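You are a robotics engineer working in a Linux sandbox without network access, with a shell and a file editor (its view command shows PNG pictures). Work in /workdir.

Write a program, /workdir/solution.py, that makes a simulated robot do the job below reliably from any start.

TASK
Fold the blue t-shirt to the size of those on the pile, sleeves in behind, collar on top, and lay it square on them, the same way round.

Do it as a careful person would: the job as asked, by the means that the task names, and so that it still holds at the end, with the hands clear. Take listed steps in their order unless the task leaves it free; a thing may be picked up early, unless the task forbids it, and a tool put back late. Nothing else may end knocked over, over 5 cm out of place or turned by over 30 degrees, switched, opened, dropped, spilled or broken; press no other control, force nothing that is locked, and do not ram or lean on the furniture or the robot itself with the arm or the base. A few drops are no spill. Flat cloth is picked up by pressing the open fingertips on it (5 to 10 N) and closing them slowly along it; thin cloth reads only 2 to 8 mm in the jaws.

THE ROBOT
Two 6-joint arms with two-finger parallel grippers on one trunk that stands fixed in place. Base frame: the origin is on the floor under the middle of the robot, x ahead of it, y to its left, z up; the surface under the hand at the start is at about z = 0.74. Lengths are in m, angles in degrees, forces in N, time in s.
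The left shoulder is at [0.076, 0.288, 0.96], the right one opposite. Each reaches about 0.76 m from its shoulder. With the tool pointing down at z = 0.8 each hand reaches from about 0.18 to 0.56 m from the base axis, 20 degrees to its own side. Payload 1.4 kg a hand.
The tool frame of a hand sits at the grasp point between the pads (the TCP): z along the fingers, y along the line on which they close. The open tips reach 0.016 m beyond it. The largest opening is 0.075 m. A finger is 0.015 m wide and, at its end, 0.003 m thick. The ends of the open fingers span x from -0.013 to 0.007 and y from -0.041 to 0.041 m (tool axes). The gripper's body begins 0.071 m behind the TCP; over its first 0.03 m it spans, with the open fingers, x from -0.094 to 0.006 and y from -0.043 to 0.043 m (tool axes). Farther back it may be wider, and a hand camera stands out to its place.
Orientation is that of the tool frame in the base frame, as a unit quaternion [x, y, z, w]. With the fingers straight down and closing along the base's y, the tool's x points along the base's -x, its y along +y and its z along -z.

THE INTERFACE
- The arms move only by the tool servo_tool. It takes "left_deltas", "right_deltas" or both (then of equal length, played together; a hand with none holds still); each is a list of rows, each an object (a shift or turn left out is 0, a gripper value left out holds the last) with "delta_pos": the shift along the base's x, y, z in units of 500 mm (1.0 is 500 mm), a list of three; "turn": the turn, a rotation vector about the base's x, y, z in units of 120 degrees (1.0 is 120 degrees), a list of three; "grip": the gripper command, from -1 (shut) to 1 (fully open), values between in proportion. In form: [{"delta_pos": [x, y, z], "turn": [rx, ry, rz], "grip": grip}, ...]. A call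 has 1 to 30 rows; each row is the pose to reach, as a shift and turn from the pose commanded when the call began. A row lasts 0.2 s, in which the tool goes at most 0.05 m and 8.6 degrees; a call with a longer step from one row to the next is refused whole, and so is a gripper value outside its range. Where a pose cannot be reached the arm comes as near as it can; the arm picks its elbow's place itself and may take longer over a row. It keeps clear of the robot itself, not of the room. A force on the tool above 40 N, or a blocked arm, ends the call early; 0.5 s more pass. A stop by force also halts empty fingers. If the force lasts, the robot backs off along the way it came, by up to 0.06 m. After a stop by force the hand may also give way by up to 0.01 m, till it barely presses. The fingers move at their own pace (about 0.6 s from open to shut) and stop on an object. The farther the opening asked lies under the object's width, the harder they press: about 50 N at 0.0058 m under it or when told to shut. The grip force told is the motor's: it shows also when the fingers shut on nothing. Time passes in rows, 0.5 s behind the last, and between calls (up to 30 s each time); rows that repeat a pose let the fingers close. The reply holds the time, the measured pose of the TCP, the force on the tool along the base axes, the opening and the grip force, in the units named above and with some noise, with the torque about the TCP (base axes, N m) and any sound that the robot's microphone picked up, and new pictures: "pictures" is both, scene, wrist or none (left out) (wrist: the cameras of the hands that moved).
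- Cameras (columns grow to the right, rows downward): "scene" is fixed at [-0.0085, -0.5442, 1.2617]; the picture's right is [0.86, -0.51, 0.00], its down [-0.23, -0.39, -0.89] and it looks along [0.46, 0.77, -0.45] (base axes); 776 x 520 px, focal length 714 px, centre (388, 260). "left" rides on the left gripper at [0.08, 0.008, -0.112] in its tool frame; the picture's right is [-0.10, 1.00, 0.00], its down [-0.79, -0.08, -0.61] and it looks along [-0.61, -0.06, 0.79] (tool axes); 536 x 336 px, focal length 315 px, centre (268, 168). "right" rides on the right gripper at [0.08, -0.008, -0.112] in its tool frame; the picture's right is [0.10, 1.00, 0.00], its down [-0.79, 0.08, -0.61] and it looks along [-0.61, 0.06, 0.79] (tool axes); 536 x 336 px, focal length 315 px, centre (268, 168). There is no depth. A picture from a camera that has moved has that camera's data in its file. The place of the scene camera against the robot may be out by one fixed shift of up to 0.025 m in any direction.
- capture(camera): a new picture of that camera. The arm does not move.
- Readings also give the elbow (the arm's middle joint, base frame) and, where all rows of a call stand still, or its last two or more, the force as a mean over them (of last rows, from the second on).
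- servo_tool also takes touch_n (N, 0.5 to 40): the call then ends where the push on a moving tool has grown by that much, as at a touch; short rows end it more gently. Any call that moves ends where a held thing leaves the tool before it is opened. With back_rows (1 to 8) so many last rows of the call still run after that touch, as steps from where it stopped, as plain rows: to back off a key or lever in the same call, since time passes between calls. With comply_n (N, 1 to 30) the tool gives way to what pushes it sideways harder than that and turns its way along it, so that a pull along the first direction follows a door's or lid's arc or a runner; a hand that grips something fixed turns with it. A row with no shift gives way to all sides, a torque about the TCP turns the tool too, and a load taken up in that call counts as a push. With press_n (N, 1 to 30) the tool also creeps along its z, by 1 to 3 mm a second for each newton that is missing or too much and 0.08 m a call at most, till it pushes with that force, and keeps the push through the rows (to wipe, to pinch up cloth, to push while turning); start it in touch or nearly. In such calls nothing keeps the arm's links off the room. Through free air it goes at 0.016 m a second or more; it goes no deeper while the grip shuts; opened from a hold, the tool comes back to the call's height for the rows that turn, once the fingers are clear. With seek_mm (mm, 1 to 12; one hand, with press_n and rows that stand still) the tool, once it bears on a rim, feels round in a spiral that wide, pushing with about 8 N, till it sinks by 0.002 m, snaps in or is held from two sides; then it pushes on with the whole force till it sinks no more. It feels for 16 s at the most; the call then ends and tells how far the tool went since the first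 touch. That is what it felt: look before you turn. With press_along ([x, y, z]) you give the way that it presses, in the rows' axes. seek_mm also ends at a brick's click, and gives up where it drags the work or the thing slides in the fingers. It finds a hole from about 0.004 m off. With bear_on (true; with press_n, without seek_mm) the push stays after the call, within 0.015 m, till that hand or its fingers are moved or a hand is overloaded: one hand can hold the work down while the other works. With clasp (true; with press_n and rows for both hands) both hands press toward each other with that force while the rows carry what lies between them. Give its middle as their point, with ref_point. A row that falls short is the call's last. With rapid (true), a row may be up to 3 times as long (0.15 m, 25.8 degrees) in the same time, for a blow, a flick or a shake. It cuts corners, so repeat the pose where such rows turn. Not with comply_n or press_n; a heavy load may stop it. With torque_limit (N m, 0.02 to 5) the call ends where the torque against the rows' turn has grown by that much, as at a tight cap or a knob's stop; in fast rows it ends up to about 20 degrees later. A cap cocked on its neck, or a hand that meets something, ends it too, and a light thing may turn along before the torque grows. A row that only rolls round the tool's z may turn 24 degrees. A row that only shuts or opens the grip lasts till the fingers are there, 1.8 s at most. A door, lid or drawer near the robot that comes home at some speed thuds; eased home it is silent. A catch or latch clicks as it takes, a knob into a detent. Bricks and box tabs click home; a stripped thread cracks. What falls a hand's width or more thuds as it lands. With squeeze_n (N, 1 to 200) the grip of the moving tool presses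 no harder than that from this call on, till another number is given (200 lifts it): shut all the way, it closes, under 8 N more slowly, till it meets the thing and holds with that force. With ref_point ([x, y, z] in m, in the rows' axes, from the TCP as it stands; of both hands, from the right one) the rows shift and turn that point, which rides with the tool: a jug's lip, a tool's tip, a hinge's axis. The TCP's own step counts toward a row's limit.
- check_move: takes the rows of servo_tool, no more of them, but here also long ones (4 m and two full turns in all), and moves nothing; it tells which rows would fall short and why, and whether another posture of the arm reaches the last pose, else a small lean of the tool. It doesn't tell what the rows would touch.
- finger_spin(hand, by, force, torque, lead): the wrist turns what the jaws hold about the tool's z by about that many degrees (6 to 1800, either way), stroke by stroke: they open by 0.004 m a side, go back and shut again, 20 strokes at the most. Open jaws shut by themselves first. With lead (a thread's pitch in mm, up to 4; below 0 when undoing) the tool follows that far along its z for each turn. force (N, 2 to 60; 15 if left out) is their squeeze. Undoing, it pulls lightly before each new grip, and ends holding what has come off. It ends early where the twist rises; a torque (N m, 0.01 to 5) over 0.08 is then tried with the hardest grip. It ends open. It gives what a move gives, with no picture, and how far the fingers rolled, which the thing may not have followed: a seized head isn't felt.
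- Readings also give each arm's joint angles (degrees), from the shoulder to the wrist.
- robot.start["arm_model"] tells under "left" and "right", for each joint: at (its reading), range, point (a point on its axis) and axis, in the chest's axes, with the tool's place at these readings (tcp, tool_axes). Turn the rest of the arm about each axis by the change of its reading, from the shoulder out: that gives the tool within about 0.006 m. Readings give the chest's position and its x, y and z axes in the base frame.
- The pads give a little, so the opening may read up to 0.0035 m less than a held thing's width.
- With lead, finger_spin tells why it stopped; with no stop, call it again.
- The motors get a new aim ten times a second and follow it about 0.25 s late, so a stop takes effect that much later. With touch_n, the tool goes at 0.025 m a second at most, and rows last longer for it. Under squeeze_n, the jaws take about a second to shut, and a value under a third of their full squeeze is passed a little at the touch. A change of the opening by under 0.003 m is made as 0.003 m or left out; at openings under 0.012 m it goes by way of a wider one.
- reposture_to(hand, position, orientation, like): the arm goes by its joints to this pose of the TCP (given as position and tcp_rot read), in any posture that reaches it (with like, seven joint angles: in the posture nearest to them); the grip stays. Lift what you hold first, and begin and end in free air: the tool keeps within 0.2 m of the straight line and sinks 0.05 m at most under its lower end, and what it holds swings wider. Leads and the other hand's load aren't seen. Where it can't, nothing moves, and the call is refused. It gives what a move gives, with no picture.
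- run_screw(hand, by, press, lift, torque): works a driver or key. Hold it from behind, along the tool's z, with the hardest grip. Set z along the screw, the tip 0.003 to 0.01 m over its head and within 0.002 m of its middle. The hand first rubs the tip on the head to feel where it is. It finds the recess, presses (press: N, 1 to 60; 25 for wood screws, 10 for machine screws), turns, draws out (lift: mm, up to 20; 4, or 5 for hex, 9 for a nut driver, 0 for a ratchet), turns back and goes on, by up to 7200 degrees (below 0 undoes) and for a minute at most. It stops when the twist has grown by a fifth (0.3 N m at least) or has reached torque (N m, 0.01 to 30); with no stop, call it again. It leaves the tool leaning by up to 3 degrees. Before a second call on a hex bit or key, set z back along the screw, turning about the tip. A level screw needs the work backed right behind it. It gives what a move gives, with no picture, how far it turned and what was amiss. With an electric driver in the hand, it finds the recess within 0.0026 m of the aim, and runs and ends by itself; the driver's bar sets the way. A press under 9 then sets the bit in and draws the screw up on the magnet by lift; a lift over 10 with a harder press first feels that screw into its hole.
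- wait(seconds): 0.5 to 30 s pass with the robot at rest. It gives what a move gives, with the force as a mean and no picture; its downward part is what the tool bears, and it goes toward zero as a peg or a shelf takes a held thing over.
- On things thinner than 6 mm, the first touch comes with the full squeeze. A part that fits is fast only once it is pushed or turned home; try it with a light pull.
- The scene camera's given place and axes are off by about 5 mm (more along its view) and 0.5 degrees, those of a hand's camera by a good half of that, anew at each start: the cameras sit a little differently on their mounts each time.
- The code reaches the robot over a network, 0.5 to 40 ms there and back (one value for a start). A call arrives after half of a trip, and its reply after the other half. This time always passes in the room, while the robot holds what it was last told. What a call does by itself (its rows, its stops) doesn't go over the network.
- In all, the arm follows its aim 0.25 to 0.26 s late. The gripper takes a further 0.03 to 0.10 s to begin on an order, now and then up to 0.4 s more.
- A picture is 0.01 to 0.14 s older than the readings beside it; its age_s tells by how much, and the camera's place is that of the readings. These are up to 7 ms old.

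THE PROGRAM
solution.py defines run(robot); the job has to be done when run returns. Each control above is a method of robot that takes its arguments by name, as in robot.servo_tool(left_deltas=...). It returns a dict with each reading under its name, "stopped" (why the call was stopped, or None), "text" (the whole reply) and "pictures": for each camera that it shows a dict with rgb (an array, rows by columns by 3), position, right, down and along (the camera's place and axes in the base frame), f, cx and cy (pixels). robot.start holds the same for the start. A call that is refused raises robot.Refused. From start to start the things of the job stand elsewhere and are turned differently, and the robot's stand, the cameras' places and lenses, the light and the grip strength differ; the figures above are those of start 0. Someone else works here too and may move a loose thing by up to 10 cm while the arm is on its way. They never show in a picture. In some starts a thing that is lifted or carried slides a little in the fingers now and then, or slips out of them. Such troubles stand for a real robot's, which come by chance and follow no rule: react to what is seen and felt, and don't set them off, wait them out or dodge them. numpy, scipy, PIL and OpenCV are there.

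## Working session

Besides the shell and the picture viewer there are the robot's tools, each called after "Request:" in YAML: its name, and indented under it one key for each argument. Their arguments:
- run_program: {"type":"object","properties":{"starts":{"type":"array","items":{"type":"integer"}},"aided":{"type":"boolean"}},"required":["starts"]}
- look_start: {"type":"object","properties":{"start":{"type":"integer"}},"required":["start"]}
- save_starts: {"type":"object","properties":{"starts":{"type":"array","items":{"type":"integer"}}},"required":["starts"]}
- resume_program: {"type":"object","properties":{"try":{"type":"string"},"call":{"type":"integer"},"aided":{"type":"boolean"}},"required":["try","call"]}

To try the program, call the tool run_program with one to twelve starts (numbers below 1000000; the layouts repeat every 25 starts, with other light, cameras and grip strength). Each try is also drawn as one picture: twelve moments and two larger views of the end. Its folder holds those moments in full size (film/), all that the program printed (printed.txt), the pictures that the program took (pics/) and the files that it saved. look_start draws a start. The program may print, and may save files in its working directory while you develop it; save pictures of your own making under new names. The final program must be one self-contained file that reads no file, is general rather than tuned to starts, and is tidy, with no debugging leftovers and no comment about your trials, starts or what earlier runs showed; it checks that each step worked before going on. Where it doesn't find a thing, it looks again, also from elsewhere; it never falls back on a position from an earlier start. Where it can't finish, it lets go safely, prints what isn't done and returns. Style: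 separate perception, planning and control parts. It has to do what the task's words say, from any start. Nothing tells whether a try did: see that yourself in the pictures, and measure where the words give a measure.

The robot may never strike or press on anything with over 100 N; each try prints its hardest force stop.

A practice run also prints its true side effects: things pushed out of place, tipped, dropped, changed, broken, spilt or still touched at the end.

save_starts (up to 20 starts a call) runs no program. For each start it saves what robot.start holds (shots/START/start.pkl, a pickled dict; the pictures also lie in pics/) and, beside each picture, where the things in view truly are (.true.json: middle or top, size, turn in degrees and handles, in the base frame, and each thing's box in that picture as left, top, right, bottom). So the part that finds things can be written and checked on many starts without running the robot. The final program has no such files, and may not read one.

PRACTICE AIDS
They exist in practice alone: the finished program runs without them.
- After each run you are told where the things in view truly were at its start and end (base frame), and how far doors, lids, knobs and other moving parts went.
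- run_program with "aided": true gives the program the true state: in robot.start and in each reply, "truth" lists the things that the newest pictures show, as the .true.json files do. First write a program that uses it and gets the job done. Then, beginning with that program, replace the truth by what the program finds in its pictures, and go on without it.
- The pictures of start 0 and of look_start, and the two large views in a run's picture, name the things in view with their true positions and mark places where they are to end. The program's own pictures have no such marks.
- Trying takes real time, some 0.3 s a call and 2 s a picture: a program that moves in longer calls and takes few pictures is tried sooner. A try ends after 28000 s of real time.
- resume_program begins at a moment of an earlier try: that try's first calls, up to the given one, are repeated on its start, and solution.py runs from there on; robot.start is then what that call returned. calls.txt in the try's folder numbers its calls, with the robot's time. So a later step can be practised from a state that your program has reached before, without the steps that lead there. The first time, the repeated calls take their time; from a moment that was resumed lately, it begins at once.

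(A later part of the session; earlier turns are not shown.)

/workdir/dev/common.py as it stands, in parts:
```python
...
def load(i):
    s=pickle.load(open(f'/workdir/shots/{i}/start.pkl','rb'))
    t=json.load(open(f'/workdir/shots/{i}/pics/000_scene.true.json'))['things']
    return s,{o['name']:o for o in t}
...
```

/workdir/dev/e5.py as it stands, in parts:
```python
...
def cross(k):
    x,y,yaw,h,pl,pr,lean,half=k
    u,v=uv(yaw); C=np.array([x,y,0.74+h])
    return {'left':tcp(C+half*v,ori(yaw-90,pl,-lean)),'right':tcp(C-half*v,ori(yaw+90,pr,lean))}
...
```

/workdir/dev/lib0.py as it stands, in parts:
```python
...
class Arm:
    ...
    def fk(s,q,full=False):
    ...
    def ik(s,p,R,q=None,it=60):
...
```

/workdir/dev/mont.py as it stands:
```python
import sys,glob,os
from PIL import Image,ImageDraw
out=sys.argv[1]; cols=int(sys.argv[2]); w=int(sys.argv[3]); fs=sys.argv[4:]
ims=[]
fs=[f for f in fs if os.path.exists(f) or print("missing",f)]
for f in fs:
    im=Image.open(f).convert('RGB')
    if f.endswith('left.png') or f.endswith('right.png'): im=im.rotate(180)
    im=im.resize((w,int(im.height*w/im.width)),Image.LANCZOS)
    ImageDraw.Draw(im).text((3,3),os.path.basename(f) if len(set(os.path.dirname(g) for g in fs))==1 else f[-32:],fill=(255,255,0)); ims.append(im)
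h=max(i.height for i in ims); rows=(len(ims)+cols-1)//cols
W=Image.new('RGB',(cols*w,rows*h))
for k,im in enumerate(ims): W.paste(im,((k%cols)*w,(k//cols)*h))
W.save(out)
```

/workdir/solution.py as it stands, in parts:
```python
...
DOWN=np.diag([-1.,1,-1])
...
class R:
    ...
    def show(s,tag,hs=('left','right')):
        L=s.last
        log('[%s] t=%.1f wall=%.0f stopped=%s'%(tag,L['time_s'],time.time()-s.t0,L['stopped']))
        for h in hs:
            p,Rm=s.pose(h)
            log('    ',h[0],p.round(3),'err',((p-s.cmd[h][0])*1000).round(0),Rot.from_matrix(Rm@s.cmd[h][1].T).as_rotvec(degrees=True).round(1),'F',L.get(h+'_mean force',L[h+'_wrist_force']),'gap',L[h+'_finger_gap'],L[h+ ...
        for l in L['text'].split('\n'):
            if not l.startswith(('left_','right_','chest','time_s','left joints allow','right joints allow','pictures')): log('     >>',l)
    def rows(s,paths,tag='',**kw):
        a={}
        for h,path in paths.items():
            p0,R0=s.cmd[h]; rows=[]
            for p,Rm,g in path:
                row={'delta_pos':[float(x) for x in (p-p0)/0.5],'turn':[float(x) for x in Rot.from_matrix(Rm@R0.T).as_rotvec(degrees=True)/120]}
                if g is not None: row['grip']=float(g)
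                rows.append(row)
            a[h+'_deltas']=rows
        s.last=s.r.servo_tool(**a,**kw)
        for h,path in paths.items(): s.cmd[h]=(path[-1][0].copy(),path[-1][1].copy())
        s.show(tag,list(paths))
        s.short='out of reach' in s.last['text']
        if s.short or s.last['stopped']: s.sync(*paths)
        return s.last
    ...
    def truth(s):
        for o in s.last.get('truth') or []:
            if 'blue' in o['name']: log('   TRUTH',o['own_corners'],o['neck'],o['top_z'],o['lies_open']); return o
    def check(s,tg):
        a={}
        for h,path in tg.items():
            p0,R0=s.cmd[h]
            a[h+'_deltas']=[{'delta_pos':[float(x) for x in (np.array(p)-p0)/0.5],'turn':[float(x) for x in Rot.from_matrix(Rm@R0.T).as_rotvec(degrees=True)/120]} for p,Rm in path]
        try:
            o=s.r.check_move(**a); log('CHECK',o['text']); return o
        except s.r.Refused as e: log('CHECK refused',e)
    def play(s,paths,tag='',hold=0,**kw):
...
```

View /workdir/v/a.png

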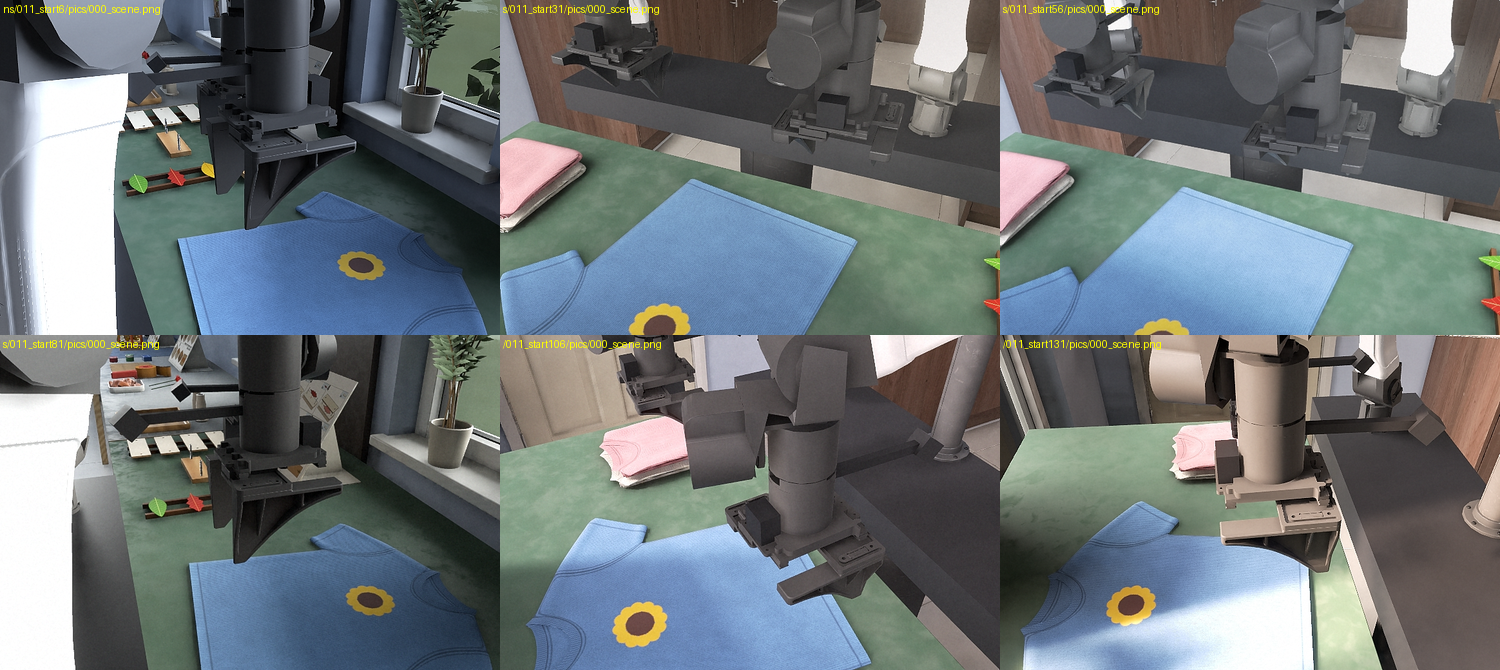

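```bash
cd /workdir/dev; cat > c1.py <<'E'
from lib0 import *
s0=pickle.load(open('/workdir/shots/6/start.pkl','rb')); arms={h:Arm(s0['arm_model'][h]) for h in HS}
X=[];Y=[]
for st in (6,31,56,81,106,131):
    D=pickle.load(open(f'/workdir/runs/011_start{st}/cal.pkl','rb'))
    for d in D:
        if d['tag'] not in('p1','p2') or d['last']['stopped']: continue
        for h in HS:
            L=d['last']; q=np.radians(np.array(L[h+'_joint angles'])[[0,1,3,4,5,6]])
            pm=np.array(L[h+'_position']);Rm=Rot.from_quat(L[h+'_tcp_rot']).as_matrix()
            q1,_=arms[h].ik(pm,Rm,q); qc,e=arms[h].ik(*d['cmd'][h],q)
            p,Rr,P,A=arms[h].fk(q1,True); tip=p+0.016*Rr[:,2]
            F=np.array(L[h+'_mean force'])
            X.append((np.cross(A,tip-P)@F)); Y.append(q1-qc)
            if st==31 and h=='left': print(d['tag'],X[-1].round(2),np.degrees(Y[-1]).round(2),'tipz',tip[2].round(4))
X=np.array(X);Y=np.array(Y)
for j in range(6):
    c=(X[:,j]@Y[:,j])/(X[:,j]@X[:,j]); print(j,1/c,np.degrees(np.std(Y[:,j]-c*X[:,j])), np.polyfit(X[:,j],Y[:,j],1))
E
python3 c1.py
```

```text
p1 [ 0.03 -1.75 -0.    0.91  0.23  0.1 ] [-0.14 -1.72 -0.53  2.03 -0.02 -0.06] tipz 0.7401
p2 [ 0.34 -4.43 -0.69  1.74  0.44  0.19] [ 0.33 -4.07 -0.89  4.99  0.92  0.41] tipz 0.7385
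p1 [ 0.16 -2.14 -0.94  0.18  0.14  0.02] [ 0.09 -1.25 -0.23  0.97  0.67  0.24] tipz 0.7413
p2 [ 0.1  -2.5   0.31  1.73  0.23  0.26] [ 0.07 -2.67 -0.78  2.91  0.77  0.23] tipz 0.74
p1 [ 0.04 -2.11 -0.43  0.57 -0.01 -0.04] [ 0.04 -1.57 -0.73  1.86 -0.32 -0.06] tipz 0.7449
p2 [ 0.09 -3.97 -1.25  0.64 -0.03 -0.05] [ 0.04 -3.18 -1.09  3.2  -0.33 -0.2 ] tipz 0.7437
p1 [-0.08 -2.24 -0.46  0.13  0.2  -0.06] [ 0.05 -1.78 -0.6  -0.6  -0.07  0.16] tipz 0.7529
p2 [-0.06 -3.49 -1.41 -0.36  0.23 -0.04] [ 0.03 -2.41 -1.53 -1.58  0.49  0.18] tipz 0.7529
p1 [ 0.05 -2.82 -0.57  0.16  0.24 -0.07] [-0.17 -2.34 -0.52 -0.4  -0.1  -0.41] tipz 0.7482
p2 [-0.   -5.14 -1.62 -0.27  0.49 -0.1 ] [-0.08 -3.79 -0.88 -1.69  1.32 -0.37] tipz 0.7475
p1 [-0.1  -1.8  -0.02  0.98 -0.12 -0.09] [-0.02 -1.8  -0.45  2.03  0.29 -0.25] tipz 0.7402
p2 [-0.43 -4.48 -0.45  2.09 -0.2  -0.2 ] [-0.29 -4.07 -0.99  5.12 -0.32 -0.52] tipz 0.7386
0 121.99936124338265 0.12149315173177795 [0.00807208 0.00071212]
1 68.36585042938626 0.33321773078777484 [0.01499232 0.00125784]
2 71.8910514377441 0.3691028500627409 [ 0.00480966 -0.00952737]
3 20.581064019525865 1.0088755780920362 [ 0.05188228 -0.00474026]
4 45.68440856739699 0.37803659123602196 [ 0.02489591 -0.00116851]
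5 35.30990469709469 0.19854894431338632 [0.02907298 0.00068197]
```

```bash
cd /workdir/dev; cat > lib1.py <<'E'
import os, sys, time, pickle
import numpy as np, cv2
from scipy.spatial.transform import Rotation
np.set_printoptions(suppress=True,linewidth=200,precision=3)
def log(*a):
    with open('log.txt','a') as f: print(*a,file=f)
TABLE=0.74; UP=np.array([0,0,1.]); HANDS=('left','right'); DOWN=np.diag([-1.,1,-1])
SHOULDER={'left':np.array([0.06,0.3,0.96]),'right':np.array([0.06,-0.3,0.96])}
STIFF=np.array([80,72,80,20,30,30.])
TIP=0.016
def heading(a): return np.array([np.cos(np.radians(a)),np.sin(np.radians(a))])
def left_of(d): return np.array([-d[1],d[0]])
def bearing(d): return np.degrees(np.arctan2(d[1],d[0]))
def attitude(yaw,tilt=(0,0)):
    return Rotation.from_rotvec([tilt[1],-tilt[0],0],degrees=True).as_matrix()@Rotation.from_euler('z',yaw,degrees=True).as_matrix()@DOWN
def pose(xy,h,yaw,tilt=(0,0)): return np.array([xy[0],xy[1],TABLE+h]),attitude(yaw,tilt)
def chain(hand,tip,rot):
    base=SHOULDER[hand]; z=rot[:,2]
    wrist=tip-0.0435*rot[:,0]-(0.1667+TIP)*z
    az=np.arctan2(wrist[1]-base[1],wrist[0]-base[0]); e=np.array([np.cos(az),np.sin(az),0]); n=np.array([-e[1],e[0],0])
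    phi=np.arctan2(z@e,z[2])%(2*np.pi); d=np.sin(phi)*e+np.cos(phi)*UP
    j4=wrist-0.0738*d; j2=base+0.02*e; r,zz=(j4-j2)@e,(j4-j2)[2]; D=np.hypot(r,zz); L1,L2=0.264,0.2523
    b=np.arccos(np.clip((D*D-L1*L1-L2*L2)/(2*L1*L2),-1,1))
    q2=np.arctan2(r,zz)-np.arctan2(L2*np.sin(b),L1+L2*np.cos(b)); q3=b+np.radians(13.77)
    a5=np.cross(d,n); q6=np.arctan2(np.cross(a5,-rot[:,0])@z,a5@-rot[:,0])
    q=np.degrees([az,q2,q3,phi-q2-q3,np.arcsin(z@n),q6])
    return q,D,np.array([base,j2,j2+L1*(np.sin(q2)*e+np.cos(q2)*UP),j4,wrist,wrist]),np.array([UP,n,n,n,a5,z])
def reachable(hand,tip,rot):
    q,D,_,_=chain(hand,tip,rot)
    return D<0.503 and q[3]<83 and q[2]<170
def give(hand,tip,rot):
    _,_,P,A=chain(hand,tip,rot); J=np.cross(A,tip-P); dq=J[:,2]/STIFF
    return J.T@dq,A.T@dq
def eased(hand,path):
    need=[];ax=[]
    for tip,rot in path:
        n=chain(hand,tip,rot)[3][1]
        for t in range(0,61,2):
            if reachable(hand,tip,Rotation.from_rotvec(-n*np.radians(t)).as_matrix()@rot): break
        need.append(t); ax.append(n)
    need=np.array(need,float); i=np.arange(len(need))
    need=(need[None,:]-3*np.abs(i[:,None]-i[None,:])).max(1)
    if need.max()>0: log('   ease',hand,need.astype(int))
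    return [(tip,Rotation.from_rotvec(-n*np.radians(t)).as_matrix()@rot) for (tip,rot),t,n in zip(path,need,ax)]
def turn_between(a,b): return Rotation.from_matrix(b@a.T).as_rotvec(degrees=True)
def steps(a,b,step,astep):
    return max(1,*[int(np.ceil(max(np.linalg.norm(a[h][0]-b[h][0])/step,np.linalg.norm(turn_between(a[h][1],b[h][1]))/astep))) for h in b])
def line(a,b,step=0.035,astep=7):
    n=steps(a,b,step,astep)
    return [{h:(a[h][0]+(b[h][0]-a[h][0])*i/n,Rotation.from_rotvec(turn_between(a[h][1],b[h][1])*i/n,degrees=True).as_matrix()@a[h][1]) for h in b} for i in range(1,n+1)]
def sweep(f,keys,step=0.03,astep=7):
    out=[]
    for a,b in zip(keys[:-1],keys[1:]):
        a=np.array(a,float);b=np.array(b,float); n=steps(f(a),f(b),step,astep)
        out+=[f(a+(b-a)*i/n) for i in range(1,n+1)]
    return out
def ease(path):
    cols={h:eased(h,[p[h] for p in path]) for h in path[0]}
    return [{h:cols[h][i] for h in cols} for i in range(len(path))]
def report(path,tag):
    for h in path[0]:
        Q=np.array([chain(h,*p[h])[0] for p in path]); D=max(chain(h,*p[h])[1] for p in path)
        log(tag,h,'n',len(Q),'min',Q.min(0).round(),'max',Q.max(0).round(),'D %.3f'%D)
def G(w): return 2*w/0.075-1
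def lifted(p,dz): return {h:(t+UP*dz,r) for h,(t,r) in p.items()}
class Arms:
    def __init__(s,robot):
        s.robot=robot; s.last=robot.start; s.t0=time.time(); s.cmd={h:s.measured(h) for h in HANDS}; s.n=0
    def measured(s,h):
        rot=Rotation.from_quat(s.last[h+'_tcp_rot']).as_matrix()
        return np.array(s.last[h+'_position'])+TIP*rot[:,2],rot
    def force(s,h): return np.array(s.last.get(h+'_mean force',s.last[h+'_wrist_force']))
    def gap(s,h): return s.last[h+'_finger_gap']
    def show(s,tag,hs):
        L=s.last
        log('[%s] #%d t=%.1f wall=%.0f'%(tag,s.n,L['time_s'],time.time()-s.t0))
        for h in hs:
            p,Rm=s.measured(h)
            log('    ',h[0],p,'err',((p-s.cmd[h][0])*1000).round(0),turn_between(s.cmd[h][1],Rm).round(0),'F',s.force(h).round(1),'gap',s.gap(h),L[h+'_grasp_force'])
        for l in L['text'].split('\n'):
            if not l.startswith(('left_','right_','chest','time_s','left joints allow','right joints allow','pictures','stops so')): log('     >>',l)
    def deltas(s,path,grips=None):
        a={}
        for h in path[0]:
            t0,r0=s.cmd[h]; rows=[]
            for i,p in enumerate(path):
                t,r=p[h]
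                row={'delta_pos':((t-TIP*r[:,2]-t0+TIP*r0[:,2])/0.5).tolist(),'turn':(turn_between(r0,r)/120).tolist()}
                if grips is not None: row['grip']=float(grips[i])
                rows.append(row)
            a[h+'_deltas']=rows
        return a
    def send(s,path,grips=None,tag='',**kw):
        s.last=s.robot.servo_tool(**s.deltas(path,grips),**kw); s.n+=1
        s.cmd.update(path[-1]); s.show(tag,path[0])
        ok=not(s.last['stopped'] or 'out of reach' in s.last['text'])
        if not ok: s.cmd.update({h:s.measured(h) for h in path[0]})
        return ok
    def play(s,path,opening=None,hold=0,tag='',pictures=None,**kw):
        rows=[]; cur=s.cmd
        for p in ease(path): rows+=line(cur,p,0.045,8); cur=p
        rows+=[rows[-1]]*hold
        for i in range(0,len(rows),30):
            part=rows[i:i+30]; k=dict(kw)
            if pictures and i+30>=len(rows): k['pictures']=pictures
            if not s.send(part,None if opening is None else [G(opening)]*len(part),tag,**k): return False
        return True
    def go(s,*goals,step=0.04,**kw):
        path=[];cur=s.cmd
        for g in goals: path+=line(cur,g,step); cur=g
        return s.play(path,**kw)
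    def check(s,path,tag=''):
        path=ease(path); report(path,tag)
        for i in range(0,len(path),30):
            try: log('CHECK',tag,i,s.robot.check_move(**s.deltas(path[i:i+30]))['text'][:700])
            except s.robot.Refused as e: log('CHECK refused',tag,e)
    def pressed(s,goal,force):
        out={}
        for h,(t,r) in goal.items():
            dx,dr=give(h,t,r); out[h]=(t-dx*force[h],Rotation.from_rotvec(-dr*force[h]).as_matrix()@r)
        return out
    def pinch(s,goal,opening,force=7,pictures=None):
        goal={h:(t+UP*max(0.007*-r[2,0],0.013*r[2,0]),r) for h,(t,r) in goal.items()}
        want={h:force for h in goal}
        path=line(s.cmd,lifted(goal,0.02),0.03)+line(lifted(goal,0.02),goal,0.007)+line(goal,s.pressed(goal,want),0.007)
        s.send(path+[path[-1]]*3,[G(opening)]*(len(path)+3),'press')
        for k in range(2):
            F={h:s.force(h)[2] for h in goal}
            if all(f>force-1.5 for f in F.values()): break
            want={h:want[h]+np.clip(force-F[h],0,4) for h in goal}
            path=line(s.cmd,s.pressed(goal,want),0.007); s.send(path+[path[-1]]*3,None,'press+')
        at=s.pressed(goal,want); n=8
        if not s.send([lifted(at,0.0003*(i%2)) for i in range(n)],[G(opening*(1-(i+1)/n)) for i in range(n)],'close',**({'pictures':pictures} if pictures else {})):
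            s.send(line(s.cmd,at,0.01),None,'again'); s.send([at],[-1],'shut')
    def open(s,hands,opening):
        s.send([{h:s.cmd[h] for h in hands}],[G(opening)],'open')
    def truth(s):
        for o in s.last.get('truth') or []:
            if 'blue' in o['name']: log('   TRUTH',o['own_corners'],o['neck'],o['top_z']); return np.array(o['own_corners'])[:,:2],np.array(o['neck'])[:2]
E
cat > e7.py <<'E'
def ridge(k):
    x,y,A,h,half,yl,lx,ly,yr,rx,ry=k
    c=np.array([x,y]); u=heading(A)
    return {'left':pose(c-half*u,h,yl,(lx,ly)),'right':pose(c+half*u,h,yr,(rx,ry))}
def pair(k):
    return {'left':pose(k[0:2],k[2],k[3],k[4:6]),'right':pose(k[6:8],k[8],k[9],k[10:12])}
def pitch_for(hand,xy,yaw,least=0):
    for t in range(least,56):
        if all(reachable(hand,*pose(xy,h,yaw,t*heading(yaw))) for h in(-0.03,0.04)): break
    return t*heading(yaw)
HOME={'left':pose((0.22,0.25),0.25,-20,10*heading(-20)),'right':pose((0.22,-0.25),0.25,20,10*heading(20))}
def plan1(hem,th,V):
    u=heading(th); v=left_of(u); c=hem+0.21*u-0.088*v
    yr=th+28; yl=th
    tl=pitch_for('left',c-0.18*u,yl); tr=pitch_for('right',c+0.18*u,yr)
    A=V['A']; u=heading(A); v=left_of(u); R=np.array(V['C'])+0.088*v; hf=0.181
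    k0=[*c,th,0,0.18,yl,*tl,yr,*tr]
    k0b=list(k0); k0b[3]=0.05
    k1=[0.42,-0.05,-50,0.2,hf,-50,15,0,-22,22,-10]
    K=lambda d,h,t:[*(R-d*v),A,h,hf,A,*(t*v),A+28,*(t*v)]
    return [k0,k0b,k1,K(0.32,0.36,32)],[K(0.32,0.36,32),K(0.28,0.31,25),K(0.15,0.15,10),K(0,0.018,-8)]
def plan2(c,neck,V):
    # face-down shirt: c = own corners; hem L, hem R, sleeve R, sleeve L
    A=V['A']; u=heading(A); v=left_of(u); C=np.array(V['C'])
    a=c[0]+0.025*u+0.02*v; b=c[3]-0.022*u+0.034*v
    mid=(neck-C)@v; f=C+v*(mid-V['fold'])
    ra=(f-a)@v; rb=(f-b)@v; log('ra rb',ra,rb,'mid',mid)
    yl,yr=A,A+180
    keys=[]
    for s,h,t in[(0,0,0),(0.1,0.35,0),(0.55,0.7,5),(1,0.8,12),(1.5,0.6,15),(2,0,15)]:
        keys.append([*(a+v*s*(ra-V['slack'])),(ra-0.02)*h+(0.015 if s else 0),yl,*(t*v),*(b+v*s*(rb-V['slack'])),(rb-0.02)*h+(0.015 if s else 0),yr,*(t*v)])
    return keys
def plan3(neck,V):
    A=V['A']; u=heading(A); v=left_of(u)
    m=neck-V['in3']*u; w=0.07
    yl,yr=A+45,A+135
    K=lambda d,h,tl,tr:[*(m-d*u-w*v),h,yl,*tl,*(m-d*u+w*v),h,yr,*tr]
    tl=pitch_for('left',m-w*v,yl,35); tr=pitch_for('right',m+w*v,yr)
    L=0.434-V['in3']-0.225
    d=V['travel']
    return [K(0,0,tl,tr),K(0.01,0.04,tl,tr),K(d-L,L-0.01,35*heading(-60),tr),K(d-L/2,L*0.65,35*heading(-70),tr),K(d,0.025,30*heading(-80),pitch_for('right',m-d*u+w*v,yr))]
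BASE=dict(A=-90,C=(0.46,0.0),fold=0.09,slack=0.005,in3=0.038,travel=0.27,op=0.04)
VAR={6:dict(dry=1),31:{},56:dict(slack=0.0),81:dict(op=0.03),106:dict(travel=0.32),131:dict(A=-100)}
def run(robot):
    st=int(os.getcwd().split('start')[-1].split('_')[0])
    V={**BASE,**VAR.get(st,{})}; log('VAR',V)
    r=Arms(robot); c,neck=r.truth(); hem=(c[0]+c[1])/2; th=bearing(neck-hem)
    ka,kb=plan1(hem,th,V)
    if V.get('dry'):
        for A in(-90,-100,-110):
            V['A']=A; log('A',A); ka,kb=plan1(hem,th,V)
            r.check(sweep(ridge,ka),'g1a'); r.check(sweep(ridge,kb),'g1b')
            u=heading(A); v=left_of(u); C=np.array(V['C']); P=lambda a,b:C+(a-0.22)*u-b*v
            r.check(sweep(pair,plan2([P(0,0.1665),0,0,P(0.344,0.252)],P(0.434,0),V)),'g2')
            r.check(sweep(pair,plan3(P(0.434,0),V)),'g3')
        return
    g=ridge(ka[0])
    r.go({'right':lifted(g,0.15)['right']},opening=0.045,tag='above'); r.go(lifted(g,0.04),opening=0.045,tag='above')
    r.pinch(g,0.045)
    if not r.play(sweep(ridge,ka),hold=4,tag='hang',pictures='scene'): return
    if not r.play(sweep(ridge,kb,0.025),hold=1,tag='lay'): return
    r.open(HANDS,0.02)
    k=list(kb[-1]); k[0]+=0.02; k[3]+=0.03; k2=list(k); k2[3]+=0.08
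    r.play(sweep(ridge,[kb[-1],k,k2]),tag='away')
    r.go(HOME,opening=0.075,pictures='both',tag='look1'); c,neck=r.truth()
    k=plan2(c,neck,V); g=pair(k[0])
    r.go(lifted(g,0.15),lifted(g,0.04),opening=V['op'],tag='above'); r.pinch(g,V['op'])
    if not r.play(sweep(pair,k,0.015),hold=1,tag='fold2',pictures='scene'): return
    r.open(HANDS,0.025); r.go(lifted({h:r.cmd[h] for h in HANDS},0.1),tag='away')
    r.go(HOME,opening=0.075,pictures='both',tag='look2'); c,neck=r.truth()
    k=plan3(neck,V); g=pair(k[0])
    r.go({'right':lifted(g,0.1)['right']},opening=V['op'],tag='above'); r.go(lifted(g,0.1),lifted(g,0.04),opening=V['op'],tag='above'); r.pinch(g,V['op'])
    if not r.play(sweep(pair,k[:3],0.02),hold=1,tag='fold3',pictures='scene'): return
    if not r.play(sweep(pair,k[2:],0.02),hold=1,tag='fold3',pictures='scene'): return
    r.open(HANDS,0.025); r.go(lifted({h:r.cmd[h] for h in HANDS},0.1),tag='away')
    r.go(HOME,opening=0.075,pictures='both',tag='look3'); r.truth()
E
cd ..; cat dev/lib1.py dev/e7.py > solution.py
```

```text
(no output)
```

Request:
run_program:
  starts: [6]
  aided: true

```text
start 6: the program ran to its end; ended at 0 s after 12 calls; force stops 0; side effects: none; picture: runs/012_start6/film.png
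truly, at the start (base frame, m): blue t-shirt middle [0.478, 0.039, 0.742], its own corners (two of the hem, then the upper outer ends) [[0.271, 0.236, 0.742], [0.226, -0.094, 0.742], [0.558, -0.226, 0.743], [0.626, 0.274, 0.743]], the middle of its top edge [0.679, 0.012, 0.742], 100% lying open; red oak leaf middle [0.332, 0.47, 0.753], turned -90.0 degrees; leaf rest middle [0.374, 0.47, 0.746], turned -90.0 degrees; yellow beech leaf middle [0.417, 0.47, 0.753], turned -90.0 degrees; green salal leaf middle [0.247, 0.47, 0.753], turned -90.0 degrees; press lid middle [0.502, 0.47, 0.758], turned -90.0 degrees; folded pink t-shirt middle [0.377, -0.385, 0.771], turned -89.0 degrees; folded cream t-shirt middle [0.387, -0.38, 0.75], turned -91.0 degrees
truly, at the end (base frame, m): blue t-shirt middle [0.478, 0.039, 0.742], its own corners (two of the hem, then the upper outer ends) [[0.271, 0.236, 0.742], [0.226, -0.094, 0.742], [0.558, -0.226, 0.743], [0.626, 0.274, 0.743]], the middle of its top edge [0.679, 0.012, 0.742], 100% lying open; red oak leaf middle [0.332, 0.47, 0.753], turned -90.0 degrees; leaf rest middle [0.374, 0.47, 0.746], turned -90.0 degrees; yellow beech leaf middle [0.417, 0.47, 0.753], turned -90.0 degrees; green salal leaf middle [0.247, 0.47, 0.753], turned -90.0 degrees; press lid middle [0.502, 0.47, 0.758], turned -90.0 degrees; folded pink t-shirt middle [0.377, -0.385, 0.771], turned -89.0 degrees; folded cream t-shirt middle [0.387, -0.38, 0.75], turned -91.0 degrees
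```

```bash
cd /workdir; cut -c1-420 runs/012_start6/log.txt
```

```text
VAR {'A': -90, 'C': (0.46, 0.0), 'fold': 0.09, 'slack': 0.005, 'in3': 0.038, 'travel': 0.27, 'op': 0.04, 'dry': 1}
   TRUTH [[0.271, 0.236, 0.742], [0.226, -0.094, 0.742], [0.558, -0.226, 0.743], [0.626, 0.274, 0.743]] [0.679, 0.012, 0.742] 0.749
A -90
   ease left [ 0  0  0  0  0  0  0  0  0  0  0  0  0  0  0  0  0  0  1  4  7 10]
   ease right [0 2 0 0 0 0 0 0 0 0 0 0 0 0 0 0 0 0 0 0 3 6]
g1a left n 22 min [-66. -27.  92.  44.   0. -45.] max [-48.  42. 103.  82.  29.  27.] D 0.400
g1a right n 22 min [ 16. -37.  41.  35. -21.   2.] max [ 42.  70. 105.  82.  -1. 100.] D 0.502
CHECK g1a 0 every row is in reach
   ease left [4 1 0 0 0 0 0 0 0 0 0 0 0 0 2 5 8]
   ease right [0 0 0 0 0 0 0 0 0 0 0 0 0 0 2 5 8]
g1b left n 17 min [-61. -22.  46.  51.  -2.  33.] max [-18.  68. 109.  82.  26.  73.] D 0.496
g1b right n 17 min [  9. -30.  45.  50. -17.  71.] max [ 37.  69. 113.  83.   1.  95.] D 0.497
CHECK g1b 0 every row is in reach
ra rb 0.05649999999999998 0.12799999999999997 mid -1.310372075087668e-17
g2 left n 13 min [-30.  20. 120.  16.   0.  60.] max [-26.  30. 128.  31.   7.  65.] D 0.309
g2 right n 13 min [ 32.  20.  86.  31.  -9. -59.] max [ 52.  49. 125.  44.   0. -38.] D 0.417
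CHECK g2 0 every row is in reach
   ease right [ 0  2  4  6  8 11 14 16 18 18 20 22 19 16 13 10  7]
g3 left n 17 min [-56.  24.  74.  15. -25.  -9.] max [-22.  56. 113.  29.   6.  19.] D 0.447
g3 right n 17 min [ 17.  53.  41.  18.   0. -28.] max [39. 70. 62. 67.  3. -5.] D 0.502
CHECK g3 0 every row is in reach
A -100
   ease right [ 0  2  0  0  0  0  0  0  0  0  0  0  0  0  0  0  2  5  8 11 14 17 20]
g1a left n 23 min [-53. -28.  92.  44.   0. -45.] max [-46.  42. 107.  80.  19.  57.] D 0.400
g1a right n 23 min [ 16. -40.  41.  35. -31.   2.] max [ 68.  70. 112.  83.  -1. 138.] D 0.502
CHECK g1a 0 right hand would fall short: row 22, 23 (row 22: joint 6 at its end (1 is at the shoulder); short by 0.006 m and 1.0 degrees; no clear posture reaches the last pose from here; it does with the tool turned by [6.0, 12.0, 7.0] degrees about the base axes)
   ease left [ 0  0  0  0  0  0  0  0  0  0  0  0  2  5  8 11 14]
   ease right [14 11  8  5  2  0  0  0  0  0  0  0  0  0  0  0  0]
g1b left n 17 min [-43. -26.  45.  51.  -1.  61.] max [-19.  68. 109.  77.  16.  81.] D 0.497
g1b right n 17 min [  7. -36.  51.  49. -28.  79.] max [ 61.  66. 116.  82.   2. 130.] D 0.490
CHECK g1b 0 right hand would fall short: row 1, 2 (row 1: joint 6 at its end (1 is at the shoulder); short by 0.008 m and 7.0 degrees; another posture of the arm reaches the last pose)
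ra rb 0.0565 0.128 mid 4.093797799891232e-18
g2 left n 13 min [-24.  22. 115.  17.   0.  76.] max [-22.  33. 124.  32.   3.  79.] D 0.327
g2 right n 13 min [ 34.  24.  87.  34. -11. -47.] max [ 57.  48. 117.  46.   0. -23.] D 0.413
CHECK g2 0 every row is in reach
   ease right [ 0  0  1  4  7 10 13 16 16 18 20 22 19 16 13 10  7]
g3 left n 17 min [-57.  22.  86.   9. -25.  -1.] max [-21.  50. 111.  27.   1.  30.] D 0.417
g3 right n 17 min [ 17.  50.  41.  16.  -2. -18.] max [38. 62. 63. 68.  0.  3.] D 0.502
CHECK g3 0 every row is in reach
A -110
   ease right [ 0  2  0  0  0  0  0  0  0  0  0  0  0  0  3  6  9 12 15 18 21 24 27 30]
g1a left n 24 min [-53. -29.  92.  44.   0. -45.] max [-23.  42. 109.  74.  11.  88.] D 0.400
g1a right n 24 min [ 16. -35.  41.  35. -31.   2.] max [ 81.  70. 116.  82.  -1. 165.] D 0.502
CHECK g1a 0 right hand would fall short: row 21, 22, 23, 24 (row 21: joint 6 at its end (1 is at the shoulder); short by 0.004 m and 1.0 degrees; no clear posture reaches the last pose from here)
   ease left [ 0  0  0  0  0  0  0  0  0  0  2  5  8 11 14 17 20]
   ease right [22 19 16 13 10  7  4  1  0  0  0  0  0  0  0  0  0]
g1b left n 17 min [-23. -26.  46.  49.  -0.  88.] max [-21.  68. 107.  72.   1.  89.] D 0.496
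g1b right n 17 min [  6. -30.  75.  48. -30.  88.] max [ 75.  54. 120.  83.   4. 158.] D 0.445
CHECK g1b 0 right hand would fall short: row 1, 2, 3, 4, 5, 6, 7 (row 1: joint 6 at its end (1 is at the shoulder); short by 0.026 m and 22.0 degrees; another posture of the arm reaches the last pose)
ra rb 0.05650000000000002 0.128 mid -2.068409347083288e-17
g2 left n 13 min [-19.  26. 108.  20.  -0.  91.] max [-19.  37. 118.  35.   0.  91.] D 0.351
g2 right n 13 min [ 35.  28.  88.  36. -13. -36.] max [ 60.  48. 108.  50.   0. -10.] D 0.412
CHECK g2 0 every row is in reach
   ease right [ 0  0  0  0  3  6  9 12 14 16 18 20 17 14 11  8  5]
g3 left n 17 min [-57.  20.  96.   4. -26.   7.] max [-20.  45. 110.  26.  -5.  42.] D 0.388
g3 right n 17 min [17. 50. 40. 20. -7. -8.] max [37. 64. 73. 72.  0. 10.] D 0.503
CHECK g3 0 every row is in reach
```

```bash
cd /workdir; sed -i "s/^VAR=.*/VAR={31:{},56:dict(slack=0.0),81:dict(op=0.03),106:dict(travel=0.32),131:dict(op=0.05),156:dict(in3=0.05)}/" dev/e7.py; cat dev/lib1.py dev/e7.py > solution.py
```

```text
(no output)
```

Request:
run_program:
  starts: [31,56,81,106,131,156]
  aided: true

```text
start 31: the program ran to its end; ended at 79 s after 25 calls; force stops 0; side effects: none; picture: runs/013_start31/film.png
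truly, at the start (base frame, m): blue t-shirt middle [0.478, 0.039, 0.742], its own corners (two of the hem, then the upper outer ends) [[0.271, 0.236, 0.742], [0.226, -0.094, 0.742], [0.557, -0.226, 0.743], [0.626, 0.274, 0.743]], the middle of its top edge [0.679, 0.012, 0.742], 100% lying open; red oak leaf middle [0.332, 0.47, 0.753], turned -90.0 degrees; leaf rest middle [0.375, 0.47, 0.746], turned -90.0 degrees; yellow beech leaf middle [0.417, 0.47, 0.753], turned -90.0 degrees; folded pink t-shirt middle [0.377, -0.385, 0.771], turned -89.0 degrees; green salal leaf middle [0.247, 0.47, 0.753], turned -90.0 degrees; folded cream t-shirt middle [0.387, -0.381, 0.75], turned -91.0 degrees; press lid middle [0.502, 0.47, 0.758], turned -90.0 degrees
truly, at the end (base frame, m): blue t-shirt middle [0.452, 0.087, 0.753], its own corners (two of the hem, then the upper outer ends) [[0.34, 0.205, 0.742], [0.462, 0.204, 0.751], [0.4, 0.118, 0.761], [0.317, 0.106, 0.751]], the middle of its top edge [0.464, 0.054, 0.757], 32% lying open; folded pink t-shirt middle [0.377, -0.385, 0.771], turned -89.0 degrees; folded cream t-shirt middle [0.387, -0.381, 0.75], turned -91.0 degrees; green salal leaf middle [0.247, 0.47, 0.753], turned -90.0 degrees; red oak leaf middle [0.332, 0.47, 0.753], turned -90.0 degrees; leaf rest middle [0.375, 0.47, 0.746], turned -90.0 degrees; yellow beech leaf middle [0.417, 0.47, 0.753], turned -90.0 degrees; press lid middle [0.502, 0.47, 0.758], turned -90.0 degrees

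start 56: the program ran to its end; ended at 92 s after 25 calls; force stops 0; side effects: none; picture: runs/013_start56/film.png
truly, at the start (base frame, m): blue t-shirt middle [0.478, 0.039, 0.742], its own corners (two of the hem, then the upper outer ends) [[0.271, 0.236, 0.742], [0.226, -0.094, 0.742], [0.557, -0.226, 0.743], [0.626, 0.274, 0.743]], the middle of its top edge [0.679, 0.012, 0.742], 100% lying open; folded pink t-shirt middle [0.377, -0.385, 0.771], turned -89.0 degrees; folded cream t-shirt middle [0.387, -0.381, 0.75], turned -91.0 degrees; red oak leaf middle [0.332, 0.47, 0.753], turned -90.0 degrees; yellow beech leaf middle [0.417, 0.47, 0.753], turned -90.0 degrees; leaf rest middle [0.375, 0.47, 0.746], turned -90.0 degrees; green salal leaf middle [0.247, 0.47, 0.753], turned -90.0 degrees; press lid middle [0.502, 0.47, 0.758], turned -90.0 degrees
truly, at the end (base frame, m): blue t-shirt middle [0.46, 0.089, 0.754], its own corners (two of the hem, then the upper outer ends) [[0.369, 0.201, 0.757], [0.462, 0.203, 0.752], [0.406, 0.122, 0.768], [0.331, 0.072, 0.75]], the middle of its top edge [0.464, 0.052, 0.758], 28% lying open; folded pink t-shirt middle [0.377, -0.385, 0.771], turned -89.0 degrees; folded cream t-shirt middle [0.387, -0.381, 0.75], turned -91.0 degrees; green salal leaf middle [0.247, 0.47, 0.753], turned -90.0 degrees; red oak leaf middle [0.332, 0.47, 0.753], turned -90.0 degrees; leaf rest middle [0.375, 0.47, 0.746], turned -90.0 degrees; yellow beech leaf middle [0.417, 0.47, 0.753], turned -90.0 degrees; press lid middle [0.502, 0.47, 0.758], turned -90.0 degrees

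start 81: the program ran to its end; ended at 91 s after 28 calls; force stops 0; side effects: none; picture: runs/013_start81/film.png
truly, at the start (base frame, m): blue t-shirt middle [0.478, 0.039, 0.742], its own corners (two of the hem, then the upper outer ends) [[0.271, 0.236, 0.742], [0.226, -0.094, 0.742], [0.557, -0.226, 0.743], [0.626, 0.274, 0.743]], the middle of its top edge [0.679, 0.012, 0.742], 100% lying open; red oak leaf middle [0.332, 0.47, 0.753], turned -90.0 degrees; yellow beech leaf middle [0.417, 0.47, 0.753], turned -90.0 degrees; leaf rest middle [0.375, 0.47, 0.746], turned -90.0 degrees; green salal leaf middle [0.247, 0.47, 0.753], turned -90.0 degrees; press lid middle [0.502, 0.47, 0.758], turned -90.0 degrees; folded pink t-shirt middle [0.377, -0.385, 0.771], turned -89.0 degrees; folded cream t-shirt middle [0.387, -0.381, 0.75], turned -91.0 degrees
truly, at the end (base frame, m): blue t-shirt middle [0.469, 0.058, 0.755], its own corners (two of the hem, then the upper outer ends) [[0.325, 0.14, 0.742], [0.446, 0.174, 0.752], [0.449, 0.045, 0.768], [0.369, 0.106, 0.755]], the middle of its top edge [0.546, 0.026, 0.773], 30% lying open; folded pink t-shirt middle [0.377, -0.385, 0.771], turned -89.0 degrees; folded cream t-shirt middle [0.387, -0.381, 0.75], turned -91.0 degrees; red oak leaf middle [0.332, 0.47, 0.753], turned -90.0 degrees; leaf rest middle [0.375, 0.47, 0.746], turned -90.0 degrees; yellow beech leaf middle [0.417, 0.47, 0.753], turned -90.0 degrees; press lid middle [0.502, 0.47, 0.758], turned -90.0 degrees

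start 106: the program ran to its end; ended at 100 s after 25 calls; force stops 0; side effects: none; picture: runs/013_start106/film.png
truly, at the start (base frame, m): blue t-shirt middle [0.478, 0.039, 0.742], its own corners (two of the hem, then the upper outer ends) [[0.271, 0.236, 0.742], [0.226, -0.094, 0.742], [0.557, -0.226, 0.743], [0.626, 0.274, 0.743]], the middle of its top edge [0.679, 0.012, 0.742], 100% lying open; folded pink t-shirt middle [0.377, -0.385, 0.771], turned -89.0 degrees; folded cream t-shirt middle [0.387, -0.381, 0.75], turned -91.0 degrees; red oak leaf middle [0.332, 0.47, 0.753], turned -90.0 degrees; leaf rest middle [0.375, 0.47, 0.746], turned -90.0 degrees; yellow beech leaf middle [0.417, 0.47, 0.753], turned -90.0 degrees; press lid middle [0.502, 0.47, 0.758], turned -90.0 degrees
truly, at the end (base frame, m): blue t-shirt middle [0.452, 0.131, 0.754], its own corners (two of the hem, then the upper outer ends) [[0.33, 0.214, 0.742], [0.463, 0.208, 0.752], [0.41, 0.17, 0.775], [0.326, 0.187, 0.755]], the middle of its top edge [0.471, 0.103, 0.76], 28% lying open; folded pink t-shirt middle [0.377, -0.385, 0.771], turned -89.0 degrees; folded cream t-shirt middle [0.387, -0.381, 0.75], turned -91.0 degrees; red oak leaf middle [0.332, 0.47, 0.753], turned -90.0 degrees; leaf rest middle [0.375, 0.47, 0.746], turned -90.0 degrees; yellow beech leaf middle [0.417, 0.47, 0.753], turned -90.0 degrees; press lid middle [0.502, 0.47, 0.758], turned -90.0 degrees

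start 131: the program ran to its end; ended at 105 s after 25 calls; force stops 0; side effects: none; picture: runs/013_start131/film.png
truly, at the start (base frame, m): blue t-shirt middle [0.478, 0.039, 0.742], its own corners (two of the hem, then the upper outer ends) [[0.271, 0.236, 0.742], [0.226, -0.094, 0.742], [0.558, -0.226, 0.743], [0.626, 0.274, 0.743]], the middle of its top edge [0.679, 0.012, 0.742], 100% lying open; folded pink t-shirt middle [0.377, -0.385, 0.771], turned -89.0 degrees; folded cream t-shirt middle [0.387, -0.38, 0.75], turned -91.0 degrees; red oak leaf middle [0.332, 0.47, 0.753], turned -90.0 degrees; leaf rest middle [0.374, 0.47, 0.746], turned -90.0 degrees; yellow beech leaf middle [0.417, 0.47, 0.753], turned -90.0 degrees
truly, at the end (base frame, m): blue t-shirt middle [0.459, 0.098, 0.756], its own corners (two of the hem, then the upper outer ends) [[0.415, 0.211, 0.751], [0.464, 0.206, 0.753], [0.398, 0.115, 0.784], [0.359, 0.13, 0.755]], the middle of its top edge [0.464, 0.041, 0.763], 25% lying open; folded pink t-shirt middle [0.377, -0.385, 0.771], turned -89.0 degrees; folded cream t-shirt middle [0.387, -0.38, 0.75], turned -91.0 degrees; red oak leaf middle [0.332, 0.47, 0.753], turned -90.0 degrees; leaf rest middle [0.374, 0.47, 0.746], turned -90.0 degrees; yellow beech leaf middle [0.417, 0.47, 0.753], turned -90.0 degrees; press lid middle [0.502, 0.47, 0.758], turned -90.0 degrees

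start 156: the program ran to its end; ended at 97 s after 25 calls; force stops 0; side effects: none; picture: runs/013_start156/film.png
truly, at the start (base frame, m): blue t-shirt middle [0.478, 0.039, 0.742], its own corners (two of the hem, then the upper outer ends) [[0.271, 0.236, 0.742], [0.226, -0.094, 0.742], [0.557, -0.226, 0.743], [0.626, 0.274, 0.743]], the middle of its top edge [0.679, 0.012, 0.742], 100% lying open; folded pink t-shirt middle [0.377, -0.385, 0.771], turned -89.0 degrees; folded cream t-shirt middle [0.387, -0.381, 0.75], turned -91.0 degrees; red oak leaf middle [0.332, 0.47, 0.753], turned -90.0 degrees; green salal leaf middle [0.247, 0.47, 0.753], turned -90.0 degrees; leaf rest middle [0.375, 0.47, 0.746], turned -90.0 degrees; yellow beech leaf middle [0.417, 0.47, 0.753], turned -90.0 degrees; press lid middle [0.502, 0.47, 0.758], turned -90.0 degrees
truly, at the end (base frame, m): blue t-shirt middle [0.463, 0.102, 0.754], its own corners (two of the hem, then the upper outer ends) [[0.401, 0.213, 0.752], [0.472, 0.206, 0.754], [0.412, 0.133, 0.769], [0.342, 0.144, 0.754]], the middle of its top edge [0.473, 0.054, 0.76], 27% lying open; folded pink t-shirt middle [0.377, -0.385, 0.771], turned -89.0 degrees; folded cream t-shirt middle [0.387, -0.381, 0.75], turned -91.0 degrees; green salal leaf middle [0.247, 0.47, 0.753], turned -90.0 degrees; red oak leaf middle [0.332, 0.47, 0.753], turned -90.0 degrees; leaf rest middle [0.375, 0.47, 0.746], turned -90.0 degrees; yellow beech leaf middle [0.417, 0.47, 0.753], turned -90.0 degrees; press lid middle [0.502, 0.47, 0.758], turned -90.0 degrees
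```

```bash
cd /workdir; grep -v ease runs/013_start31/log.txt | cut -c1-170; python3 dev/mont.py v/a.png 7 285 $(for s in 31 56 81 106 131 156; do ls runs/013_start$s/pics/*scene.png | tail -n +2; done)
```

```text
VAR {'A': -90, 'C': (0.46, 0.0), 'fold': 0.09, 'slack': 0.005, 'in3': 0.038, 'travel': 0.27, 'op': 0.04}
   TRUTH [[0.271, 0.236, 0.742], [0.226, -0.094, 0.742], [0.557, -0.226, 0.743], [0.626, 0.274, 0.743]] [0.679, 0.012, 0.742] 0.749
[above] #1 t=2.5 wall=4
     r [ 0.621 -0.069  0.892] err [-2.  0.  2.] [-0. -0. -1.] F [-12.6  -4.3  -1.7] gap 0.0451 0.1
[above] #2 t=4.4 wall=7
     l [ 0.266 -0.018  0.782] err [0. 2. 2.] [ 0.  0. -0.] F [-2.6  4.4  0.2] gap 0.0451 0.1
     r [ 0.622 -0.068  0.781] err [-1.  1.  1.] [-0. -0. -0.] F [-3.1 -1.5 -0.1] gap 0.0451 0.1
[press] #3 t=7.9 wall=32
     l [ 0.267 -0.021  0.744] err [  6. -11.  19.] [-2. -1. -0.] F [0.1 0.3 8.1] gap 0.0448 0.2
     r [ 0.624 -0.066  0.747] err [28. 14. 50.] [ 3. -6.  0.] F [-6.8 -2.4 10.7] gap 0.0451 0.0
[close] #4 t=10.2 wall=58
     l [ 0.267 -0.025  0.743] err [  6. -14.  18.] [-3. -1.  0.] F [-1.8  2.1  8.3] gap 0.003 52.2
     r [ 0.626 -0.064  0.747] err [29. 16. 50.] [ 3. -7.  0.] F [-5.6 -2.3  9.9] gap 0.0024 51.9
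[hang] #5 t=16.1 wall=114
     l [0.228 0.171 1.098] err [ -0. -10.  -2.] [-2.  1.  0.] F [ 0.5 -1.7 -0.6] gap 0.003 51.7
     r [ 0.229 -0.174  1.102] err [1. 7. 2.] [1. 0. 1.] F [1.6 0.4 0.6] gap 0.0024 52.3
[lay] #6 t=20.9 wall=165
     l [0.55  0.176 0.76 ] err [ 2. -5.  2.] [-1. -1. -0.] F [-9.4  3.2 -0.2] gap 0.003 51.9
     r [ 0.55  -0.174  0.761] err [2. 7. 3.] [ 1. -1.  0.] F [-7.5 -0.8  0.2] gap 0.0024 52.4
[open] #7 t=27.2 wall=220
     l [0.552 0.172 0.759] err [ 4. -9.  1.] [-1. -1. -0.] F [ 3.1 -1.1 -0.2] gap 0.02 0.1
     r [ 0.551 -0.171  0.762] err [ 3. 10.  4.] [ 1. -1.  0.] F [-2.4 -0.3  0. ] gap 0.0205 0.0
[away] #8 t=28.8 wall=230
     l [0.568 0.18  0.865] err [ 0. -1. -3.] [ 0.  0. -0.] F [12.1 -4.6  1.2] gap 0.02 0.0
     r [ 0.569 -0.18   0.866] err [ 1.  1. -2.] [-0. -0.  0.] F [6.8 1.2 0.7] gap 0.0205 0.1
[look1] #9 t=31.8 wall=237
     l [0.221 0.249 0.99 ] err [ 1. -1.  0.] [-0. -0. -1.] F [ 2.  -1.3  2.8] gap 0.0751 0.1
     r [ 0.222 -0.25   0.991] err [2. 0. 1.] [ 0.  0. -0.] F [ 3.2 -0.8  2.3] gap 0.0748 0.1
   TRUTH [[0.357, 0.221, 0.742], [0.483, 0.206, 0.752], [0.401, -0.136, 0.748], [0.284, -0.085, 0.741]] [0.471, -0.211, 0.742] 0.765
ra rb 0.003999999999999936 0.063 mid 0.010999999999999942
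[above] #10 t=35.1 wall=242
     l [0.378 0.196 0.783] err [ 1. -0.  3.] [-0. -0.  0.] F [ 0.7 -0.6  1.3] gap 0.04 0.1
     r [ 0.319 -0.061  0.784] err [1. 2. 4.] [ 0. -0. -0.] F [0.1 0.6 1.8] gap 0.04 0.1
[press] #11 t=37.6 wall=261
     l [0.378 0.196 0.74 ] err [12. -3. 12.] [-1. -2.  0.] F [-2.4  0.7  7.9] gap 0.04 0.1
     r [ 0.318 -0.062  0.742] err [ 8.  8. 15.] [ 2. -2. -0.] F [-0.8 -0.6  7.8] gap 0.04 0.1
[close] #12 t=41.1 wall=298
     l [0.379 0.196 0.741] err [13. -3. 12.] [-0. -3. -0.] F [ 0.4 -0.5  6.5] gap 0.0032 52.0
     r [ 0.318 -0.063  0.742] err [ 8.  7. 15.] [ 1. -2. -0.] F [0.8 1.4 8. ] gap 0.003 52.2
[fold2] #13 t=44.7 wall=341
     l [0.377 0.194 0.754] err [ 2. -2. -1.] [-0.  0. -0.] F [ 2.3 -1.6 -1. ] gap 0.0032 52.1
     r [ 0.43  -0.06   0.756] err [-4.  3.  1.] [1. 1. 0.] F [-3.1 -0.9  0.7] gap 0.003 52.1
[open] #14 t=45.6 wall=354
     l [0.375 0.196 0.754] err [-0. -0. -1.] [-0.  0. -0.] F [ 1.5 -0.8 -0.8] gap 0.0251 0.0
     r [ 0.432 -0.059  0.757] err [-2.  4.  2.] [ 1. -0.  0.] F [-0.3  0.5  0.1] gap 0.0251 0.1
[away] #15 t=46.7 wall=364
     l [0.373 0.198 0.852] err [-2.  2. -3.] [ 0.  0. -0.] F [-1.   1.2 -2.9] gap 0.0251 0.2
     r [ 0.432 -0.062  0.851] err [-2.  1. -4.] [0. 0. 0.] F [ 1.6  2.3 -2.5] gap 0.0251 0.1
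[look2] #16 t=49.4 wall=375
     l [0.22  0.251 0.988] err [-0.  1. -2.] [ 0.  0. -1.] F [-0.2 -0.3 -2.5] gap 0.0748 0.1
     r [ 0.221 -0.249  0.99 ] err [1. 1. 0.] [-0. -1.  0.] F [2.4 1.9 1.8] gap 0.0748 0.1
   TRUTH [[0.343, 0.207, 0.742], [0.466, 0.207, 0.752], [0.391, -0.133, 0.749], [0.358, -0.067, 0.747]] [0.459, -0.209, 0.742] 0.791
[above] #17 t=51.8 wall=379
     r [ 0.529 -0.17   0.84 ] err [ 0.  1. -0.] [ 0. -1. -1.] F [-9.1 -3.3 -1.1] gap 0.04 0.1
[above] #18 t=55.2 wall=386
     l [ 0.391 -0.172  0.787] err [ 2. -1.  7.] [-0.  0.  0.] F [ 0.8 -1.2  0.7] gap 0.04 0.1
     r [ 0.53  -0.171  0.784] err [1. 0. 4.] [ 0. -0. -0.] F [-11.2  -3.1   0.3] gap 0.04 0.0
[press] #19 t=58.7 wall=422
     l [ 0.393 -0.175  0.752] err [ 21. -29.  52.] [-6. -5.  0.] F [-1.7  2.2 11.1] gap 0.04 0.0
     r [ 0.53  -0.171  0.742] err [14.  4. 28.] [ 1. -3. -0.] F [2.6 0.8 8.2] gap 0.04 0.0
[close] #20 t=66.9 wall=522
     l [ 0.398 -0.175  0.753] err [ 27. -30.  52.] [-6. -6.  1.] F [-0.8 -0.3 10.1] gap 0.0051 11.5
     r [ 0.527 -0.17   0.742] err [11.  4. 27.] [ 1. -2.  0.] F [-1.2  0.1  8.3] gap 0.0046 52.7
[fold3] #21 t=70.0 wall=561
     l [ 0.391 -0.073  0.9  ] err [ 2. -1. -1.] [-0. -1.  0.] F [ 1.5 -1.5  0.1] gap 0.0046 9.4
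     r [ 0.526 -0.073  0.897] err [-3. -1. -4.] [-0.  1.  0.] F [-0.6 -0.4 -0.8] gap 0.0046 51.6
[fold3] #22 t=73.2 wall=603
     l [0.396 0.095 0.769] err [ 7. -4.  4.] [-1. -2.  0.] F [-5.9  1.9  2.9] gap 0.0046 8.8
     r [0.527 0.096 0.769] err [-2. -3.  4.] [-0.  0. -0.] F [-8.3 -6.8  1.5] gap 0.0046 51.9
[open] #23 t=74.5 wall=626
     l [0.398 0.094 0.771] err [ 9. -5.  6.] [-1. -2.  0.] F [-1.1  0.3  0.3] gap 0.0246 0.0
     r [0.53  0.097 0.77 ] err [ 1. -2.  5.] [-0. -0. -0.] F [-1.2 -1.1  1.4] gap 0.0246 0.0
[away] #24 t=75.6 wall=640
     l [0.388 0.099 0.861] err [-1.  0. -4.] [0. 0. 0.] F [-1.8  0.4 -2. ] gap 0.0246 0.1
     r [0.531 0.099 0.865] err [2. 0. 0.] [ 0. -0. -0.] F [5.3 3.9 0.7] gap 0.0246 0.1
[look3] #25 t=78.9 wall=651
     l [0.22  0.25  0.989] err [ 0. -0. -1.] [-0.  0. -1.] F [-1.2 -1.3 -0.7] gap 0.0745 0.0
     r [ 0.222 -0.249  0.991] err [2. 1. 1.] [-0. -0. -0.] F [0.3 0.9 1.2] gap 0.0751 0.0
   TRUTH [[0.34, 0.205, 0.742], [0.462, 0.204, 0.751], [0.4, 0.118, 0.761], [0.317, 0.106, 0.751]] [0.464, 0.054, 0.757] 0.797
```

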